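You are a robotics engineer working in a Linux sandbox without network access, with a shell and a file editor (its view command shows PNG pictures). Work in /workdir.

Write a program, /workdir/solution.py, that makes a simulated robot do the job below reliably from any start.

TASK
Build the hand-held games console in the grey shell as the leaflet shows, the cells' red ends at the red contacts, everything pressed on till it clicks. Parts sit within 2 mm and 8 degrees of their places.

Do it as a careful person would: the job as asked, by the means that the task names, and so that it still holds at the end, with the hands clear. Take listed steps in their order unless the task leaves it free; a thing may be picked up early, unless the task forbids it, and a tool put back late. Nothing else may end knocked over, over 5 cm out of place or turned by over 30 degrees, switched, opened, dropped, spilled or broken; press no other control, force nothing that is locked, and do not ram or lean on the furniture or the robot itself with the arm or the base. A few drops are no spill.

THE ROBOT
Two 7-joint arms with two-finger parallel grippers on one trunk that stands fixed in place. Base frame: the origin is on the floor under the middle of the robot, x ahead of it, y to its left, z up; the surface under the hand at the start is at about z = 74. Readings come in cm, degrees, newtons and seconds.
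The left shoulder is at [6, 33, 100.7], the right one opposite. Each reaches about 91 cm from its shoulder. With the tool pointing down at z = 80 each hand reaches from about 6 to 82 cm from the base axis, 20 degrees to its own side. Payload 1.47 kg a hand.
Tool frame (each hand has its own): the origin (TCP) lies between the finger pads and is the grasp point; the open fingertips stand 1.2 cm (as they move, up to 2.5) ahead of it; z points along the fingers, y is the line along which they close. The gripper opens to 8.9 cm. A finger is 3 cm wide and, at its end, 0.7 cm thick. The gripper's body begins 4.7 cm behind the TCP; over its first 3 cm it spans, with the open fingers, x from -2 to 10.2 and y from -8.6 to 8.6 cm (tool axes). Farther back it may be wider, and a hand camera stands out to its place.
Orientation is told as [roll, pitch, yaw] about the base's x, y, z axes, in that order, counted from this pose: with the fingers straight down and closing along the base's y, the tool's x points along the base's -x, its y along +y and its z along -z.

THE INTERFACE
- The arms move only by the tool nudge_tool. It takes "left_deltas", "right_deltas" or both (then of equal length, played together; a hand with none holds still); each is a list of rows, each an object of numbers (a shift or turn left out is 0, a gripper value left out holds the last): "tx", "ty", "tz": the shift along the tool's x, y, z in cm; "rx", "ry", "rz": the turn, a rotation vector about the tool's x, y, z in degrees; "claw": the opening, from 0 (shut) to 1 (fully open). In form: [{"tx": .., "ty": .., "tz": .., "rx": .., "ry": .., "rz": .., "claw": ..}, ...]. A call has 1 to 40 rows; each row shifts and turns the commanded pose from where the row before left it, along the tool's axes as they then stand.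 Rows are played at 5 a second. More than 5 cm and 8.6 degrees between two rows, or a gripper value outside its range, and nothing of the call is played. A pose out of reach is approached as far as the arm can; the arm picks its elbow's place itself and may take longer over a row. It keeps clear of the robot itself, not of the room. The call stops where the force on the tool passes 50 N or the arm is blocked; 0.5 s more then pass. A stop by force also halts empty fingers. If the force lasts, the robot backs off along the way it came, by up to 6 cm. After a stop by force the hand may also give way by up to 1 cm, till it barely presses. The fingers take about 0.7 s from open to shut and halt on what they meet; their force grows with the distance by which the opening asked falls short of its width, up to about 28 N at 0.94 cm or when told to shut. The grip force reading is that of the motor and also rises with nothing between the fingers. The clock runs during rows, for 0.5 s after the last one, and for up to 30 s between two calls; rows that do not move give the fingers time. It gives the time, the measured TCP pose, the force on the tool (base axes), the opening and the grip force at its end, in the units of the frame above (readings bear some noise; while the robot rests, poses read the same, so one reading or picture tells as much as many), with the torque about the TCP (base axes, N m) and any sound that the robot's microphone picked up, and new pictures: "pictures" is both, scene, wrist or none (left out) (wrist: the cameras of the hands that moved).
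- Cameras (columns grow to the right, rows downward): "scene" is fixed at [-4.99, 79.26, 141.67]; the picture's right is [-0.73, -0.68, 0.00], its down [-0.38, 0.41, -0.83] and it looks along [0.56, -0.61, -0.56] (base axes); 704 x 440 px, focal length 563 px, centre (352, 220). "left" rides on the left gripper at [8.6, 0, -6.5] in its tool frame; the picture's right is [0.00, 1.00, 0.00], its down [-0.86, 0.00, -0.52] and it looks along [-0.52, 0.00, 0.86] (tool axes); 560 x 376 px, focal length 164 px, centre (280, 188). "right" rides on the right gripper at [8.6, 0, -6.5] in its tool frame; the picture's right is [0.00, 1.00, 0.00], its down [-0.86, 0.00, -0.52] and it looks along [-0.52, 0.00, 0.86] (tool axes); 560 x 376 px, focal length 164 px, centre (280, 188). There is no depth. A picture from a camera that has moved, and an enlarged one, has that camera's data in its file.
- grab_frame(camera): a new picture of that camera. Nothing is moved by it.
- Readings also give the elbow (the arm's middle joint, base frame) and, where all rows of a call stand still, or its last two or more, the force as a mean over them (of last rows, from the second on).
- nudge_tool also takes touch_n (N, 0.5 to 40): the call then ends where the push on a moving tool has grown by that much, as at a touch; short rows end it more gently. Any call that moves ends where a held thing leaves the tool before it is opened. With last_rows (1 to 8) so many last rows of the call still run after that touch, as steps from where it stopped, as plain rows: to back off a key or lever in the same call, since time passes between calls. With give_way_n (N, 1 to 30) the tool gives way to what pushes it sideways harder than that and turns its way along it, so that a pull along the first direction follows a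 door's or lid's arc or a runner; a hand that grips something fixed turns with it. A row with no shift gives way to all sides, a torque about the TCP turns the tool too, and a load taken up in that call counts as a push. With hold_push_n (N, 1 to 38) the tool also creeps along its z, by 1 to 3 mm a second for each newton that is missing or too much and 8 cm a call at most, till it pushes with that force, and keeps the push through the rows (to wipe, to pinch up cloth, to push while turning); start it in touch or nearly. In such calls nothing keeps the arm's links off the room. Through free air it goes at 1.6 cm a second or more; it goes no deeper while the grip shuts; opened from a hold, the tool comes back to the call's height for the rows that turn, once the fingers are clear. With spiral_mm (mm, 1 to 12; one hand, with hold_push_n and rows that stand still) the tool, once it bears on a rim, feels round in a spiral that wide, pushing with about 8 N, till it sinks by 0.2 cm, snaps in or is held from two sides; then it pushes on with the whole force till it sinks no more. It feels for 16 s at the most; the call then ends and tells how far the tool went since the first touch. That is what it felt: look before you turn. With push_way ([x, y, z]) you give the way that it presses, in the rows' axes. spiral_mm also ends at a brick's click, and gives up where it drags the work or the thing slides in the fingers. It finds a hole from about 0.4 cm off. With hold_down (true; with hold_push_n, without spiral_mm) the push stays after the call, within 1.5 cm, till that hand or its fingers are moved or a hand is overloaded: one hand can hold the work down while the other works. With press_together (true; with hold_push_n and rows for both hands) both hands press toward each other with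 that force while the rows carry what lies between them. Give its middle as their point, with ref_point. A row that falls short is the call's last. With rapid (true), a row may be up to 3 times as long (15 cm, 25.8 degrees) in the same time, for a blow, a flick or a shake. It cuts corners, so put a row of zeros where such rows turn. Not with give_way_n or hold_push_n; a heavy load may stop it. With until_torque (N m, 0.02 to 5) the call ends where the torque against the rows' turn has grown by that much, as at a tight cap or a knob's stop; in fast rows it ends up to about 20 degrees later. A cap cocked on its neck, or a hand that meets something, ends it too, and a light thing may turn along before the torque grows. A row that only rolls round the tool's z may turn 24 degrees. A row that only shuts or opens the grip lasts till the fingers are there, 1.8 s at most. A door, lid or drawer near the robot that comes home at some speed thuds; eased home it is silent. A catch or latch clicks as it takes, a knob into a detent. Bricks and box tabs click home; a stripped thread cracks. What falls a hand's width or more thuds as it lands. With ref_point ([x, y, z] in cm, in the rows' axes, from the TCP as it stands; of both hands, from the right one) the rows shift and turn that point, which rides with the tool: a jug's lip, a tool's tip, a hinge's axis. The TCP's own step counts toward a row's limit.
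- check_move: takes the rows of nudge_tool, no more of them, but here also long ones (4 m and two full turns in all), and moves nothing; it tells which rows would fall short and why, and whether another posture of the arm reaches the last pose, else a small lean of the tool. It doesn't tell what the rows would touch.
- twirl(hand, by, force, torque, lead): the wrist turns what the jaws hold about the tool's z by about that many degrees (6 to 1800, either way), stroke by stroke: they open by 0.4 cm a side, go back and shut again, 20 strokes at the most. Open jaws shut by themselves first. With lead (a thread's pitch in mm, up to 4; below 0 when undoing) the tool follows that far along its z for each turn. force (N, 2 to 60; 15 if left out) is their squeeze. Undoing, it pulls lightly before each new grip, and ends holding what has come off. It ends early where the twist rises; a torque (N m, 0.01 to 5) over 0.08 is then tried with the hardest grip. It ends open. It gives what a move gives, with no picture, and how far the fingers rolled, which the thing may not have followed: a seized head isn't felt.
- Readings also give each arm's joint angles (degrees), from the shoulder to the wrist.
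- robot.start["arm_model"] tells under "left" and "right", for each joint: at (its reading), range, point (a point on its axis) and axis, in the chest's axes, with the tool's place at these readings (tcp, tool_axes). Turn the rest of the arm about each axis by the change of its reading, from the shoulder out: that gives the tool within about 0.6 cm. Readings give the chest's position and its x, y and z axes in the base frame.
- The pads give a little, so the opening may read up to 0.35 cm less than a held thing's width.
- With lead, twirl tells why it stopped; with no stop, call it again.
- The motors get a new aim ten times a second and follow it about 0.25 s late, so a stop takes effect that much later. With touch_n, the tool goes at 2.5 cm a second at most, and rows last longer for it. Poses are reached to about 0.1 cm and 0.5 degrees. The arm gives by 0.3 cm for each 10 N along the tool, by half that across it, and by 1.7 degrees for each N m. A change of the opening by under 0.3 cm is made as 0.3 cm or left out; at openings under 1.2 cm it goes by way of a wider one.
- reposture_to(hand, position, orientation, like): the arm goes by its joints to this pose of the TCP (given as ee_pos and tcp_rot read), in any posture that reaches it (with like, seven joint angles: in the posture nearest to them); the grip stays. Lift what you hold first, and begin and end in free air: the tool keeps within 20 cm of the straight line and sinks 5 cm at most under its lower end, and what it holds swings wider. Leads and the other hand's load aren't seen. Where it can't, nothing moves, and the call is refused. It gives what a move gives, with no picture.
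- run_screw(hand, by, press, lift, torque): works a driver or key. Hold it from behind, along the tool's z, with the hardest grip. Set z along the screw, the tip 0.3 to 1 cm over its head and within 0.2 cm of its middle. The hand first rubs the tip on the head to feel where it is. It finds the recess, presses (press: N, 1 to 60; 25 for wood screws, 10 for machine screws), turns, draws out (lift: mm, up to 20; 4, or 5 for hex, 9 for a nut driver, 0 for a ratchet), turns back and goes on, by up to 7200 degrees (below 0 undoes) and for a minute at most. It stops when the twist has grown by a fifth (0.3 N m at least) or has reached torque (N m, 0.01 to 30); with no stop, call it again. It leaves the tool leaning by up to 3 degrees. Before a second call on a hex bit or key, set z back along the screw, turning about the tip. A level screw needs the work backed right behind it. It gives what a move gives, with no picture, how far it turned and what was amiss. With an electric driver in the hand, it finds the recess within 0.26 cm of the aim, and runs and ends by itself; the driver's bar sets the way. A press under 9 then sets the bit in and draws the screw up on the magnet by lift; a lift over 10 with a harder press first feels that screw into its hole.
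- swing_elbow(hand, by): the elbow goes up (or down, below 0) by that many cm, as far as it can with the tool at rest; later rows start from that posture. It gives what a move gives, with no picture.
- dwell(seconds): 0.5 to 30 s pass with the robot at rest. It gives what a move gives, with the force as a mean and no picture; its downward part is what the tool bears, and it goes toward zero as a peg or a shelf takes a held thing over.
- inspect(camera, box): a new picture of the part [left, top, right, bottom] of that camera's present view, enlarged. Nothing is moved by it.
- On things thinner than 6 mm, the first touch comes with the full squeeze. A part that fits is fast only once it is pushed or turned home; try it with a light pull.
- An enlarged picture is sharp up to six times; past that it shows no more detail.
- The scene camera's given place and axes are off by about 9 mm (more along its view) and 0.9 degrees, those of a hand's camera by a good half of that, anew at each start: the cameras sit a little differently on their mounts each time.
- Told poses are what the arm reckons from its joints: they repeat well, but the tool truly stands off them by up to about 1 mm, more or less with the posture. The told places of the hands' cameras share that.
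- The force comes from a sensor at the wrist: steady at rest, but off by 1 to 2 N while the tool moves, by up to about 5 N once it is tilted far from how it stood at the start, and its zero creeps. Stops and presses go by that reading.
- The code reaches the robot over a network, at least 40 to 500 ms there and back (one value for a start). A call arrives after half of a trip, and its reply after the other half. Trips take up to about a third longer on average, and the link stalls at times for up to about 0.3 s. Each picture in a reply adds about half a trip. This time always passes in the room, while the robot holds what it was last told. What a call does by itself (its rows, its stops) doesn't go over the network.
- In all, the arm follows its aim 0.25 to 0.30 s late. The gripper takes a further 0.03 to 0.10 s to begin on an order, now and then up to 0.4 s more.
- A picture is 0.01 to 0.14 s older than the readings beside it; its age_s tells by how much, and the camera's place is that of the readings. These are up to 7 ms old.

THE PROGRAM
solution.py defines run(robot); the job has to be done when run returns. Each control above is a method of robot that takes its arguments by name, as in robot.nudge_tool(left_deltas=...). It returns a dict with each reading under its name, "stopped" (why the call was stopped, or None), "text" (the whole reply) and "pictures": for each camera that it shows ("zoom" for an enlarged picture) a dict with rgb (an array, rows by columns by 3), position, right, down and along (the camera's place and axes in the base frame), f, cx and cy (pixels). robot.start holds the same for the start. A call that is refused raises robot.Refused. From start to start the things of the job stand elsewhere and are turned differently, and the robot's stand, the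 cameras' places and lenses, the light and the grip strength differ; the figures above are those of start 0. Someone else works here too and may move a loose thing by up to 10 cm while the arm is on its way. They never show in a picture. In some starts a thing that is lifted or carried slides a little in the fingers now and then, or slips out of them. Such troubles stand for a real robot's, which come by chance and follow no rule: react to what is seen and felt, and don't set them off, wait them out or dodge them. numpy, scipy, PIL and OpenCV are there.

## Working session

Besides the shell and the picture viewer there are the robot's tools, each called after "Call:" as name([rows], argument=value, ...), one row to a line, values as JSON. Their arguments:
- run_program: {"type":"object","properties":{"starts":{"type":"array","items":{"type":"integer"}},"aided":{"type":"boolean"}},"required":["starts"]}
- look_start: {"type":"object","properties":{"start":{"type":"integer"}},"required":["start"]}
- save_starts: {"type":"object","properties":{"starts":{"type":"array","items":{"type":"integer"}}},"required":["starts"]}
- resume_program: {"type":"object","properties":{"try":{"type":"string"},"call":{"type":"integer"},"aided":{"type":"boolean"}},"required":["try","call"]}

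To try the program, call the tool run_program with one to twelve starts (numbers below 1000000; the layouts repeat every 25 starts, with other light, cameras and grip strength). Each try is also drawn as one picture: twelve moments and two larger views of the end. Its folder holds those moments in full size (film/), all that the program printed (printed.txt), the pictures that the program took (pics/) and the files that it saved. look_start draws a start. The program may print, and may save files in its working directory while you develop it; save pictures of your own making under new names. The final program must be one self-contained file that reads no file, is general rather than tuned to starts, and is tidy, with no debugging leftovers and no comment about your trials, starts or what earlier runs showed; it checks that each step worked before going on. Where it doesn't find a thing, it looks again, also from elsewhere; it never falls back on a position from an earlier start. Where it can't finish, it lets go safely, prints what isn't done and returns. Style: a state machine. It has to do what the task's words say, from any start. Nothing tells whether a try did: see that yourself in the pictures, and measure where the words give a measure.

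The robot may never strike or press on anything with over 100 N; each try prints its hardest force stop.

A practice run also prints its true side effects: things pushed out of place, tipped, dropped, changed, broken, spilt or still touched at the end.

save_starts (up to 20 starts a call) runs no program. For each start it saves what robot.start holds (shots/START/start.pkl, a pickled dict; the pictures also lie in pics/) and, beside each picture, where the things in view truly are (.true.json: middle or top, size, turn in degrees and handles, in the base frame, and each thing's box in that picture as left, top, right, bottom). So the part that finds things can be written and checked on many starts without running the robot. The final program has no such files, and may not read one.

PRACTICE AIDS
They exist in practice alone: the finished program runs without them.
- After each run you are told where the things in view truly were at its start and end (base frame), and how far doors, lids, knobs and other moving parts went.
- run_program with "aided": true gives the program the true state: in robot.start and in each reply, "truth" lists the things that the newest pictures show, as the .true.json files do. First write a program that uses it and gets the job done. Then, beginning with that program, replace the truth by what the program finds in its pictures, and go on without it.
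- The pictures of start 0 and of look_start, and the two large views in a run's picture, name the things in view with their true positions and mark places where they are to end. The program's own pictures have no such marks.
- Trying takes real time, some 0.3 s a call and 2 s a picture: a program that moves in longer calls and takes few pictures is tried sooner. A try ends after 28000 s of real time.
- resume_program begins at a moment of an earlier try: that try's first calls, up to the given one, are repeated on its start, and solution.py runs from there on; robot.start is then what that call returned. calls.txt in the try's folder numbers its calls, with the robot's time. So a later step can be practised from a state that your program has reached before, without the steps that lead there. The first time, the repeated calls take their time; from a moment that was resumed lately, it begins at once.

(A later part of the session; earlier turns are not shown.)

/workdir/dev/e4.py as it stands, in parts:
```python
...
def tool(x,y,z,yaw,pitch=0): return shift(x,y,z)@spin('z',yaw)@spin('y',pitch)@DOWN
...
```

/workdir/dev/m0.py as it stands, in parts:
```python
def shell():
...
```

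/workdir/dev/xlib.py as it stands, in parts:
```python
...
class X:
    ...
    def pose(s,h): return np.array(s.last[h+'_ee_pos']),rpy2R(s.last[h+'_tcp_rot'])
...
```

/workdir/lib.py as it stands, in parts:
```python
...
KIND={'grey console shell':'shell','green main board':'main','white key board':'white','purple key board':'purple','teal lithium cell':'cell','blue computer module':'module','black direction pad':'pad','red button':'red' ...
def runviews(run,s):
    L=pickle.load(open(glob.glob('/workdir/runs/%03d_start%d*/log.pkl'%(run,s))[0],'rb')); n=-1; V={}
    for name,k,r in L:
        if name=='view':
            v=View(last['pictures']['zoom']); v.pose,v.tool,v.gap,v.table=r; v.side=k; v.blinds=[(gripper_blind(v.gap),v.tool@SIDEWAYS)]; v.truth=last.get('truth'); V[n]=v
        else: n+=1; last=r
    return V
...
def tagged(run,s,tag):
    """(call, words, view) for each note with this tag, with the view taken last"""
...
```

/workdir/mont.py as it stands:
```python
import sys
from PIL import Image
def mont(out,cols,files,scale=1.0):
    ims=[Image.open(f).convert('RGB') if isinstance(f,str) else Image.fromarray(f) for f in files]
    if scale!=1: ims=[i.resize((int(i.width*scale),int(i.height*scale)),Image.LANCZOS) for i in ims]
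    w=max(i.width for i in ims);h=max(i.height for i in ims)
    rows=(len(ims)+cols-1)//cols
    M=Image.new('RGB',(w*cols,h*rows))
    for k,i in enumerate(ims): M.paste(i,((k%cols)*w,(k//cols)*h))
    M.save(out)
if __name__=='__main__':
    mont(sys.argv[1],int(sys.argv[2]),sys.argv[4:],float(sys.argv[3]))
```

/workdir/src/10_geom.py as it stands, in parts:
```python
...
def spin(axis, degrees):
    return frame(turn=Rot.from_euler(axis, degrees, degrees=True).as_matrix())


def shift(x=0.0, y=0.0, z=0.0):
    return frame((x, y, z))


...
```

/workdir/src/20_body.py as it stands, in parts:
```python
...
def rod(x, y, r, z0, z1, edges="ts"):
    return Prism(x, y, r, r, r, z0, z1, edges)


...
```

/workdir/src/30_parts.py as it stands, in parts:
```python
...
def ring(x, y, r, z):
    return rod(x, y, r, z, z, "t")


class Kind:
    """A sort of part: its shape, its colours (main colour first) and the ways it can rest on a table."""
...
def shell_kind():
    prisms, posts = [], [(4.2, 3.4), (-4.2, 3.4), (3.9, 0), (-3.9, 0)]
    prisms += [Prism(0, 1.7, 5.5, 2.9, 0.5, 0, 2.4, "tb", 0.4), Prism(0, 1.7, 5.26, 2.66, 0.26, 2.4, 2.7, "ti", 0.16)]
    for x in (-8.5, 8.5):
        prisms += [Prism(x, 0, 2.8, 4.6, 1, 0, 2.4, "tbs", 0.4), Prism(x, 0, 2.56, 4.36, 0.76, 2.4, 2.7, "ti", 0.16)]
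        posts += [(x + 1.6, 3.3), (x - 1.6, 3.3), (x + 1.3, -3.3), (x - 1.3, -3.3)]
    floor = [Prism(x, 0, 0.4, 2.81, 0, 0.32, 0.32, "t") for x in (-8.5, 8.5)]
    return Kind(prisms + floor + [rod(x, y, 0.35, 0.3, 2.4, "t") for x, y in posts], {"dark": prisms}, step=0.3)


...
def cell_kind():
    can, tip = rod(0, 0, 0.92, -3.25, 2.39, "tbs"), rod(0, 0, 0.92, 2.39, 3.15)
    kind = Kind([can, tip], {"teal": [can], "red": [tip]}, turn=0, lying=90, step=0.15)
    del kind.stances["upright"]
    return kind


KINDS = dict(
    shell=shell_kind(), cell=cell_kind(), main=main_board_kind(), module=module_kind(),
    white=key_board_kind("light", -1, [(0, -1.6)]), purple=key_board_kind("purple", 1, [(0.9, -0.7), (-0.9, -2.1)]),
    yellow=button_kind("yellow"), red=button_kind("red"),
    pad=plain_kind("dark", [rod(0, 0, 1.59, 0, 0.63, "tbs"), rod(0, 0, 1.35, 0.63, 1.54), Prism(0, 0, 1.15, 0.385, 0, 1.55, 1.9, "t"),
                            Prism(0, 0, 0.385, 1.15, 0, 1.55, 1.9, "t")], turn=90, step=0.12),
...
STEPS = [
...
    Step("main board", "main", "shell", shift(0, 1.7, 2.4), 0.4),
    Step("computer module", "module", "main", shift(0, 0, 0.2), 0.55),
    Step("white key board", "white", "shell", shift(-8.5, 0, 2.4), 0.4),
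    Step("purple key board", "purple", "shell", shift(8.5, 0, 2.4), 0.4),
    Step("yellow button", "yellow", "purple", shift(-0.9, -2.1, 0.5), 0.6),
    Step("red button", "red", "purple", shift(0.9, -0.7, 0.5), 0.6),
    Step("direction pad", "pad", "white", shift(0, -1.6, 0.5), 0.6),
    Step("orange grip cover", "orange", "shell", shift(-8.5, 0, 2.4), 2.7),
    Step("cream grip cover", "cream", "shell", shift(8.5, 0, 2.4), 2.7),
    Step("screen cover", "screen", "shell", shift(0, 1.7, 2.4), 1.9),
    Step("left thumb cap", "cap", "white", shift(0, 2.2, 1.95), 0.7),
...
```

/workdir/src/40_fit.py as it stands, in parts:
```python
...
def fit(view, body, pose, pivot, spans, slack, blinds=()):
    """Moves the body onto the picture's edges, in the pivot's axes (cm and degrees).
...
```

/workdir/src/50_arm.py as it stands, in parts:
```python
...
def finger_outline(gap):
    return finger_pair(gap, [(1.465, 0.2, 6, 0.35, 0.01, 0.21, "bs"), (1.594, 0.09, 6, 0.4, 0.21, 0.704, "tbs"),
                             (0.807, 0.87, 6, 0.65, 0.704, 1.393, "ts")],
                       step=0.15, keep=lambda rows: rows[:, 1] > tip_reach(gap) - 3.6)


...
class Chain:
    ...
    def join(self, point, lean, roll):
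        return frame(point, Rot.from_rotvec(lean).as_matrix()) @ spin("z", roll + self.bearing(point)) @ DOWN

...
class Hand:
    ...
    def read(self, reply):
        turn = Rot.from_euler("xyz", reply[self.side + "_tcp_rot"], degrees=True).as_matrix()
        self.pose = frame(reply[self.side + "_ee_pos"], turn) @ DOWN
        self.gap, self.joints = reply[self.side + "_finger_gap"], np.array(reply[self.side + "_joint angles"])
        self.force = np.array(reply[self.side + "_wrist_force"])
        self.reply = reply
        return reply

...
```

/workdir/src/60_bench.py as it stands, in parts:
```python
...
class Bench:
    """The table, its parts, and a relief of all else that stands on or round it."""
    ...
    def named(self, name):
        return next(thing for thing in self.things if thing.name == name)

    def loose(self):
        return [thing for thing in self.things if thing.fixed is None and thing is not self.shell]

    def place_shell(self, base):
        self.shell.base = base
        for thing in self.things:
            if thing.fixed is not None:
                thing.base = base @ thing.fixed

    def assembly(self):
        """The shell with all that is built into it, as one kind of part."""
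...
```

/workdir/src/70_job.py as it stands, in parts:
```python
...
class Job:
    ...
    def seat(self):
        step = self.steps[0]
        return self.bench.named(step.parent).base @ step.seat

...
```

```bash
cd /workdir && python - <<'E'
p='src/30_parts.py'; s=open(p).read()
s=s.replace('0, 2.4, "tb"','0, 2.3, "tb"').replace('2.4, 2.7, "ti"','2.3, 2.6, "ti"').replace('0, 2.4, "tbs"','0, 2.3, "tbs"').replace('0.3, 2.4, "t")','0.3, 2.3, "t")').replace('0, 0.32, 0.32, "t")','0, 0.22, 0.22, "t")')
s=s.replace('2.4), 0.4)','2.3), 0.5)').replace('2.4), 2.7)','2.3), 2.7)').replace('2.4), 1.9)','2.3), 1.9)')
s=s.replace('shift(0, 0, 0.2), 0.55)','shift(0, 0, 0.16), 0.6)').replace(', 0.5), 0.6)',', 0.45), 0.6)')
s=s.replace('''    can, tip = rod(0, 0, 0.92, -3.25, 2.39, "tbs"), rod(0, 0, 0.92, 2.39, 3.15)
    kind = Kind([can, tip], {"teal": [can], "red": [tip]}, turn=0, lying=90, step=0.15)''','''    can, tip = rod(0, 0, 0.92, -3.25, 2.39, "tbs"), rod(0, 0, 0.92, 2.39, 3.2)
    kind = Kind([can, tip, ring(0, 0, 0.78, -3.26), ring(0, 0, 0.46, 3.25)], {"teal": [can], "red": [tip]}, turn=0, lying=90, step=0.15)''')
open(p,'w').write(s)
p='src/50_arm.py'; s=open(p).read()
s=s.replace('(1.465, 0.2, 6','(1.465, 0.11, 6').replace('(1.594, 0.09, 6','(1.594, 0, 6').replace('(0.807, 0.87, 6','(0.807, 0.78, 6')
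open(p,'w').write(s)
p='lib.py'; s=open(p).read()
s=s.replace("v.side=k;","v.side=k; v.pose=shift(*v.tool[:3,2]*(.09 if run<12 else 0))@v.pose;")
open(p,'w').write(s)
E
cat > t.py <<'E'
from lib import *
R=[x for s in (1,4,6,7) for x in tagged(11,s,'relocate')]; Z={}
for n,w,v in R:
    name=w[0]; k=KINDS[name]; ts=[t for t in v.truth if KIND.get(t['name'])==name]
    if not ts: continue
    t=min(ts,key=lambda t:norm(np.array(t['centre'])-v.tool[:3,3]))
    if t['foot_top_z'][0]>74.05 or v.tool[2,2]>-.95 or (t['tilt']>50 and name!='cell'): continue
    rest=k.stances['lying' if name=='cell' else 'upright']
    B=shift(*t['centre'][:2],74)@spin('z',t['yaw']+(90 if name=='cell' else 0))
    f=fit(v,k.body,B@rest,B,(.15,.15,0,0,0,1),(1,1,0,0,0,3)); g=fit(v,k.body,f.pose,B,(.05,.05,.1,0,0,0),(1,1,1,0,0,3))
    Z.setdefault(name,[]).append(((g.pose@inv(rest))[2,3]-74,(v.tool[:3,:3].T@((f.pose@inv(rest))[:3,3]-B[:3,3]))[0],f.score))
for k,z in Z.items(): z=np.array(z)[:6]; print('%7s'%k,'z',z[:,0].round(2),'x',z[:,1].round(2),'score %.2f'%z[:,2].mean())
for s in (1,7):
    b=Bench(74); out=[]
    for (n,w,v),step in zip(tagged(11,s,'after'),STEPS):
        t=[t for t in v.truth if 'shell' in t['name']]
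        if t: b.place_shell(shift(*t[0]['centre'][:2],74)@spin('z',t[0]['yaw']))
        th=[t for t in b.loose() if t.name==step.kind][0]; seat=b.named(step.parent).base@step.seat
        f=fit(v,b.assembly().body,b.shell.base,seat,(.2,.2,0,0,0,1),(1,1,0,0,0,3),[(th.kind.body,seat@th.rest)]); b.place_shell(f.pose); seat=b.named(step.parent).base@step.seat
        g=fit(v,th.kind.body,seat@th.rest,seat,(.15,.15,0,0,0,1),(1,1,0,0,0,3),[(b.assembly().body,f.pose)] if step.kind=='cell' else [])
        d=v.tool[:3,:3].T@((g.pose@inv(th.rest))[:3,3]-seat[:3,3]); out.append('%s %.2f/%.2f (%.2f,%.2f)'%(step.kind,f.score,g.score,d[0],d[1]))
        th.fixed=inv(b.shell.base)@seat; th.base=seat
    print(s,'; '.join(out))
E
python t.py
```

```text
  shell z [ 0.02  0.02  0.02 -0.04] x [-0.02  0.03 -0.03 -0.  ] score 0.65
   cell z [-0.22 -0.26 -0.47 -0.41 -0.2  -0.13] x [-0.   -0.06  0.03 -0.01 -0.    0.08] score 0.61
   main z [-0.02 -0.03 -0.03  0.    0.01] x [-0.01  0.04 -0.03 -0.03 -0.06] score 0.81
 module z [0.04 0.06 0.05] x [-0.02  0.11  0.01] score 0.78
  white z [0.09 0.14 0.14 0.06] x [-0.05 -0.05 -0.09 -0.02] score 0.73
 purple z [ 0.02 -0.02  0.  ] x [-0.    0.06  0.01] score 0.82
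 yellow z [-0.23 -0.25 -0.29] x [-0.08  0.05  0.02] score 0.60
    red z [-0.17 -0.2 ] x [-0.02  0.  ] score 0.68
    pad z [0.01 0.01 0.02] x [-0.04  0.03 -0.1 ] score 0.73
 orange z [-0.05 -0.02 -0.08] x [-0.04 -0.05 -0.01] score 0.73
  cream z [ 0.01 -0.01  0.08] x [-0.04  0.04 -0.05] score 0.83
 screen z [-0.05  0.01 -0.    0.03] x [-0.02 -0.1  -0.03 -0.06] score 0.83
    cap z [ 0.02  0.02  0.06 -0.03  0.01  0.02] x [ 0.04 -0.02  0.03  0.02  0.02  0.1 ] score 0.74
1 cell 0.55/0.62 (0.00,-0.02); cell 0.55/0.68 (-0.00,0.05); main 0.62/0.64 (-0.03,0.00); module 0.69/0.56 (-0.04,-0.03); white 0.50/0.50 (0.05,0.02); purple 0.55/0.62 (-0.02,-0.03); yellow 0.54/0.72 (0.06,-0.02); red 0.46/0.73 (-0.03,-0.01); pad 0.57/0.64 (-0.02,-0.04); orange 0.48/0.70 (-0.00,-0.03); cream 0.61/0.78 (0.01,0.00); screen 0.72/0.74 (-0.03,-0.03); cap 0.47/0.41 (0.09,0.02); cap 0.59/0.70 (0.05,-0.03)
7 cell 0.59/0.72 (-0.02,0.03); cell 0.59/0.73 (-0.00,0.04); main 0.66/0.68 (-0.06,-0.03); module 0.52/0.49 (0.04,-0.06); white 0.58/0.63 (-0.01,0.02); purple 0.48/0.57 (0.00,0.01); yellow 0.37/0.70 (0.07,0.01); red 0.46/0.67 (0.03,0.01); pad 0.58/0.71 (0.05,-0.03); orange 0.53/0.78 (-0.00,0.00); cream 0.57/0.66 (0.02,-0.05); screen 0.64/0.70 (-0.05,-0.00); cap 0.57/0.58 (0.06,0.11); cap 0.64/0.80 (0.04,0.01)
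```

```bash
cd /workdir; ls; wc -l src/*; cat mk.sh
```

```text
__pycache__
cal006.pkl
dev
dims.py
dims2.py
elb.py
ins.py
lay.py
lib.py
mk.sh
mont.py
ortho.py
pics
poses006.pkl
poses006b.pkl
rectv.py
runs
shots
showshots.py
sift.py
sl.sh
solution.py
src
start0
t.py
v
   10 src/00_head.py
   38 src/10_geom.py
   96 src/20_body.py
  123 src/30_parts.py
  128 src/40_fit.py
  158 src/45_find.py
  197 src/50_arm.py
  122 src/60_bench.py
  171 src/65_plan.py
  259 src/70_job.py
 1302 total
#!/bin/bash
cd /workdir; cat src/[0-8]*.py dev/log.py $1 > solution.py; python -m py_compile solution.py
```

```bash
cd /workdir; cat src/00_head* src/10_geom* src/20_body* src/30_parts*
```

```text
"""Builds the hand-held games console in its grey shell, in the leaflet's order."""
import itertools
import math
from collections import namedtuple

import cv2
import numpy as np
from numpy.linalg import inv, norm
from scipy import ndimage
from scipy.spatial.transform import Rotation as Rot


# ---------------------------------------------------------------- geometry

def frame(at=(0, 0, 0), turn=None):
    T = np.eye(4)
    T[:3, 3] = at
    if turn is not None:
        T[:3, :3] = turn
    return T


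def spin(axis, degrees):
    return frame(turn=Rot.from_euler(axis, degrees, degrees=True).as_matrix())


def shift(x=0.0, y=0.0, z=0.0):
    return frame((x, y, z))


def twist(d):
    return frame(d[:3], Rot.from_rotvec(d[3:]).as_matrix())


def carry(T, points):
    return np.asarray(points, float) @ T[:3, :3].T + T[:3, 3]


def heading(v):
    return math.degrees(math.atan2(v[1], v[0]))


def angle_between(A, B):
    return math.degrees(Rot.from_matrix(A[:3, :3].T @ B[:3, :3]).magnitude())


def wrap(degrees):
    return (degrees + 180) % 360 - 180


# ---------------------------------------------------------------- solid models

# An upright prism with rounded corners. wall > 0 makes it hollow. Letters in edges name the
# lines that show: t(op rim), b(ottom rim), s(ides), i(nner top rim).
Prism = namedtuple("Prism", "x y hx hy r z0 z1 edges wall", defaults=("ts", 0.0))
FACETS = np.array([(math.cos(a), math.sin(a)) for a in np.arange(8) * math.pi / 8])
CORNERS = np.array([(1, 1), (-1, 1), (-1, -1), (1, -1)])


def rod(x, y, r, z0, z1, edges="ts"):
    return Prism(x, y, r, r, r, z0, z1, edges)


def outline(hx, hy, r, step):
    """Points round a rounded rectangle, and the outward normals there."""
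    points, normals = [], []
    centres = CORNERS * (hx - r, hy - r)
    for k in range(4):
        n = int(max(r * math.pi / 2 / step, 4)) if r > 0.14 else 0
        for a in (k + (np.arange(n) + 0.5) / max(n, 1)) * math.pi / 2:
            normals.append((math.cos(a), math.sin(a)))
            points.append(centres[k] + r * np.array(normals[-1]))
        side = np.round((-math.sin(k * math.pi / 2), math.cos(k * math.pi / 2)))
        run = centres[(k + 1) % 4] - centres[k]
        n = math.ceil(norm(run) / step - 0.01)
        for t in (np.arange(n) + 0.5) / max(n, 1):
            normals.append(side)
            points.append(centres[k] + r * side + t * run)
    return np.array(points), np.array(normals)


def corners(p):
    """Points that span a prism."""
    a = np.radians([0, 30, 60, 90])
    arc = np.c_[np.cos(a), np.sin(a)] * p.r + (p.hx - p.r, p.hy - p.r)
    plan = np.unique(np.vstack([arc * c for c in CORNERS]).round(3), axis=0) + (p.x, p.y)
    return np.vstack([np.c_[plan, np.full(len(plan), z)] for z in {p.z0, p.z1}])


class Body:
    """Prisms that give edge points for fitting and that hide what lies behind them."""

    def __init__(self, prisms, step=0.3, keep=None):
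        self.prisms, self.step, self.keep = prisms, step, keep
        rims = []
        for k, p in enumerate(prisms):
            for letter, z, inset in (("t", p.z1, 0), ("b", p.z0, 0), ("i", p.z1, p.wall)):
                if letter in p.edges:
                    xy, n = outline(p.hx - inset, p.hy - inset, max(p.r - inset, 0), step)
                    one = np.ones(len(xy))
                    rims.append(np.c_[xy + (p.x, p.y), z * one, -n[:, 1], n[:, 0], 0 * one, k * one, ord(letter) * one])
        self.rims = np.vstack(rims) if rims else np.zeros((0, 8))
        s = np.array([p[:7] + (p.wall,) for p in prisms if p.z1 - p.z0 > 0.03])
        mid = np.c_[s[:, :2] @ FACETS.T, (s[:, 5] + s[:, 6]) / 2]
        core = (s[:, 2:4] - s[:, 4:5]) @ np.abs(FACETS.T)
        self.hollow = s[:, 7] > 0
        self.outer = mid, np.c_[core + 0.97 * s[:, 4:5] - 0.015, (s[:, 6] - s[:, 5]) / 2 - 0.01]
        cavity = np.c_[core + s[:, 4:5] - s[:, 7:8] + 0.015, np.full(len(s), 99.0)]
        self.inner = mid[self.hollow], cavity[self.hollow]

    def edges(self, eye):
        """Edge points and their tangents, with the sides as they stand out for this eye."""
        rows = [self.rims]
        for k, p in enumerate(self.prisms):
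            if "s" not in p.edges:
                continue
            n = max(2, int((p.z1 - p.z0) / self.step * (2 if p.r == p.hx else 1)))
            z = p.z0 + (np.arange(n) + 0.5) / n * (p.z1 - p.z0)
            for corner, side in itertools.product(CORNERS, (1, -1)):
                centre = corner * (p.hx - p.r, p.hy - p.r) + (p.x, p.y)
                v = eye[:2] - centre
                if norm(v) > p.r + 0.3:
                    a = math.atan2(v[1], v[0]) + side * math.acos(p.r / norm(v))
                    c, s = math.cos(a), math.sin(a)
                    if c * corner[0] > 0 and s * corner[1] > 0:
                        rows.append([(centre[0] + p.r * c, centre[1] + p.r * s, h, 0, 0, 1, k, 0) for h in z])
        rows = np.vstack(rows)
        return rows[self.keep(rows)] if self.keep else rows

    def hides(self, points, eye):
        start = np.c_[points[:, :2] @ FACETS.T, points[:, 2]].astype("f")
        ray = np.r_[FACETS @ eye[:2], eye[2]].astype("f") - start
        rate = 1 / np.where(np.abs(ray) < 1e-6, 1e-6, ray)[:, None]

        def span(mid, half):
            t, w = (mid.astype("f") - start[:, None]) * rate, half.astype("f") * np.abs(rate)
            return (t - w).max(2).clip(0, None), (t + w).min(2).clip(None, 1)

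        enter, leave = span(*self.outer)
        hit = enter < leave
        if self.hollow.any():
            a, b = span(*self.inner)
            hit[:, self.hollow] &= (enter[:, self.hollow] < a) | (leave[:, self.hollow] > b)
        return hit.any(1)


# ---------------------------------------------------------------- the kit

def ring(x, y, r, z):
    return rod(x, y, r, z, z, "t")


class Kind:
    """A sort of part: its shape, its colours (main colour first) and the ways it can rest on a table."""

    def __init__(self, prisms, paint, turn=360, lying=None, step=0.2):
        self.body, self.turn = Body(prisms, step), turn
        self.paint = [(colours.split(), [corners(p) for p in patches]) for colours, patches in paint.items()]
        self.hull = np.vstack([corners(p) for p in prisms])
        self.height, self.radius = self.hull[:, 2].max(), norm(self.hull[:, :2], axis=1).max()
        self.stances = {"upright": np.eye(4)}
        if lying:
            self.stances["lying"] = self.resting(spin("y", lying))

    def resting(self, turn):
        points = carry(turn, self.hull)
        return frame(-np.r_[(points.min(0) + points.max(0))[:2] / 2, points[:, 2].min()]) @ turn


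def shell_kind():
    prisms, posts = [], [(4.2, 3.4), (-4.2, 3.4), (3.9, 0), (-3.9, 0)]
    prisms += [Prism(0, 1.7, 5.5, 2.9, 0.5, 0, 2.3, "tb", 0.4), Prism(0, 1.7, 5.26, 2.66, 0.26, 2.3, 2.6, "ti", 0.16)]
    for x in (-8.5, 8.5):
        prisms += [Prism(x, 0, 2.8, 4.6, 1, 0, 2.3, "tbs", 0.4), Prism(x, 0, 2.56, 4.36, 0.76, 2.3, 2.6, "ti", 0.16)]
        posts += [(x + 1.6, 3.3), (x - 1.6, 3.3), (x + 1.3, -3.3), (x - 1.3, -3.3)]
    floor = [Prism(x, 0, 0.4, 2.81, 0, 0.22, 0.22, "t") for x in (-8.5, 8.5)]
    return Kind(prisms + floor + [rod(x, y, 0.35, 0.3, 2.3, "t") for x, y in posts], {"dark": prisms}, step=0.3)


def key_board_kind(colour, side, switches):
    board, stick = Prism(0, 0, 2.2, 3.9, 0.4, 0, 0.15, "tb"), rod(0, 2.2, 0.24, 1.5, 2.55, "s")
    headers = [Prism(x, 1.4, 0.13, 1.09, 0, 0.15, 1) for x in (-2.01, 2.01)]
    box, ball = Prism(0, 2.2, 0.8, 0.8, 0, 0.15, 1.16, "tbs"), ring(0, 2.2, 0.58, 1.2)
    keys = [Prism(x, y, 0.57, 0.57, 0, 0.15, 0.45, "tb") for x, y in switches]
    stems = [rod(x, y, 0.235, 0.5, 1, "s") for x, y in switches]
    holes = [ring(1.6 * side, 3.3, 0.19, 0.15), ring(-1.3 * side, -3.3, 0.19, 0.15)]
    return Kind([board, box, ball, stick, *headers, *keys, *stems, *holes],
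                {colour: [board], "light dark cream orange red": [box, *keys], "dark cream yellow": [*headers, ball, stick]})


def main_board_kind():
    board, ports = Prism(0, 0, 4.8, 2.3, 0.4, 0, 0.15, "tb"), [Prism(3.1, y, 0.72, 0.66, 0, 0.15, 0.82, "tb") for y in (0.8, -0.8)]
    sockets = [Prism(0, 1.3, 1.81, 0.42, 0, 0.15, 0.74, "tbs"), Prism(-0.4, -1.3, 1.41, 0.42, 0, 0.15, 0.74, "tbs")]
    return Kind([board, *ports, *sockets, ring(-4.2, 1.7, 0.19, 0.15), ring(3.9, -1.7, 0.19, 0.15)],
                {"green": [board], "dark green cream yellow": sockets, "light dark": ports})


def module_kind():
    board, sink = Prism(0, 0, 2, 1.8, 0.2, 0.55, 0.68, "tb"), Prism(0.4, 0, 1.1, 1.1, 0, 0.68, 1.35)
    return Kind([board, sink, Prism(-1.39, 0, 0.4, 0.65, 0, 0.68, 0.78, "t")], {"blue": [board], "light dark": [sink]}, step=0.12)


def cover_kind(colour, *holes):
    lid, holes = Prism(0, 0, 2.8, 4.6, 1, 0, 1.85, "tbs"), [ring(x, y, r, 1.85) for x, y, r in holes]
    return Kind([lid, *holes], {colour: [lid], "table dark green": holes})


def plain_kind(colour, prisms, **options):
    return Kind(prisms, {colour: prisms}, **options)


def button_kind(colour):
    return plain_kind(colour, [rod(0, 0, 0.785, 0, 0.65, "tbs"), rod(0, 0, 0.65, 0.65, 1.72), rod(0, 0, 0.5, 1.72, 1.9, "t")],
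                      turn=0, lying=97, step=0.1)


def cell_kind():
    can, tip = rod(0, 0, 0.92, -3.25, 2.39, "tbs"), rod(0, 0, 0.92, 2.39, 3.2)
    kind = Kind([can, tip, ring(0, 0, 0.78, -3.26), ring(0, 0, 0.46, 3.25)], {"teal": [can], "red": [tip]}, turn=0, lying=90, step=0.15)
    del kind.stances["upright"]
    return kind


KINDS = dict(
    shell=shell_kind(), cell=cell_kind(), main=main_board_kind(), module=module_kind(),
    white=key_board_kind("light", -1, [(0, -1.6)]), purple=key_board_kind("purple", 1, [(0.9, -0.7), (-0.9, -2.1)]),
    yellow=button_kind("yellow"), red=button_kind("red"),
    pad=plain_kind("dark", [rod(0, 0, 1.59, 0, 0.63, "tbs"), rod(0, 0, 1.35, 0.63, 1.54), Prism(0, 0, 1.15, 0.385, 0, 1.55, 1.9, "t"),
                            Prism(0, 0, 0.385, 1.15, 0, 1.55, 1.9, "t")], turn=90, step=0.12),
    orange=cover_kind("orange", (0, 2.2, 0.725), (0, -1.6, 1.43)),
    cream=cover_kind("cream light", (0, 2.2, 0.725), (0.9, -0.7, 0.725), (-0.9, -2.1, 0.725)),
    screen=plain_kind("dark", [Prism(0, 0, 5.5, 2.9, 0.5, 0, 1.86, "tbs"), Prism(0, 0, 4.65, 2.42, 0, 1.88, 1.88, "t"),
                               Prism(0, 0, 4.48, 2.26, 0, 1.88, 1.88, "t")], turn=180),
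    cap=plain_kind("dark", [rod(0, 0, 0.98, 0, 0.1, "b"), rod(0, 0, 0.95, 0.92, 1.52, "tbs"), rod(0, 0, 0.83, 1.52, 1.64, "t")],
                   turn=0, step=0.1),
    rest=plain_kind("light teal red", [Prism(0, 0, 4.2, 2.8, 0, 0, 0.4, "tb")], turn=180))

# How a part is taken as it rests in its mounting stance: turns of the hand (0 closes along y), middle and width of the grip,
# height of the fingertips, their least height when the hand leans, and how far the grip may slide along the part.
Grip = namedtuple("Grip", "turns x y width tip floor slide", defaults=(0.0,))
ALONG_Y, ALONG_X, ANY_WAY = (0, 180), (90, 270), tuple(range(0, 360, 15))
GRIPS = dict(
    shell=Grip(ALONG_Y, 0, 1.7, 5.8, 0.8, 0.3), cell=Grip(ALONG_Y, 0, 0, 1.84, 0.52, 0.15, 1.0),
    main=Grip(ALONG_Y, -0.2, 0, 3.44, 0.3, 0.2, 0.9), module=Grip(ALONG_Y, 0.2, 0, 2.2, 0.8, 0.74, 0.9),
    white=Grip(ALONG_X, 0, 1.2, 4.28, 0.42, 0.2, 0.9), purple=Grip(ALONG_X, 0, 1.2, 4.28, 0.42, 0.2, 0.9),
    yellow=Grip(ANY_WAY, 0, 0, 1.3, 0.8, 0.3), red=Grip(ANY_WAY, 0, 0, 1.3, 0.8, 0.3), pad=Grip(ANY_WAY, 0, 0, 2.7, 0.78, 0.3),
    orange=Grip(ALONG_X, 0, 0, 5.6, 0.6, 0.15, 2.0), cream=Grip(ALONG_X, 0, 0, 5.6, 0.6, 0.15, 2.0),
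    screen=Grip(ALONG_Y, 0, 0, 5.8, 0.6, 0.15, 2.5), cap=Grip(ANY_WAY, 0, 0, 1.9, 0.55, 0.2))
LYING_BUTTON = [Grip(ALONG_Y, -0.4, 0, 1.57, 0.2, 0.1, 0.7), Grip(ALONG_X, 0, 0, 1.95, 0.2, 0.12, 0.7)]

# The leaflet's steps: what goes in, on which part, where on that part, and how far above its seat it first meets something.
Step = namedtuple("Step", "title kind parent seat entry")
STEPS = [
    Step("left cell", "cell", "shell", shift(-8.5, 0, 0.28) @ spin("z", 90), 2.4),
    Step("right cell", "cell", "shell", shift(8.5, 0, 0.28) @ spin("z", 90), 2.4),
    Step("main board", "main", "shell", shift(0, 1.7, 2.3), 0.5),
    Step("computer module", "module", "main", shift(0, 0, 0.16), 0.6),
    Step("white key board", "white", "shell", shift(-8.5, 0, 2.3), 0.5),
    Step("purple key board", "purple", "shell", shift(8.5, 0, 2.3), 0.5),
    Step("yellow button", "yellow", "purple", shift(-0.9, -2.1, 0.45), 0.6),
    Step("red button", "red", "purple", shift(0.9, -0.7, 0.45), 0.6),
    Step("direction pad", "pad", "white", shift(0, -1.6, 0.45), 0.6),
    Step("orange grip cover", "orange", "shell", shift(-8.5, 0, 2.3), 2.7),
    Step("cream grip cover", "cream", "shell", shift(8.5, 0, 2.3), 2.7),
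    Step("screen cover", "screen", "shell", shift(0, 1.7, 2.3), 1.9),
    Step("left thumb cap", "cap", "white", shift(0, 2.2, 1.95), 0.7),
    Step("right thumb cap", "cap", "purple", shift(0, 2.2, 1.95), 0.7)]
```

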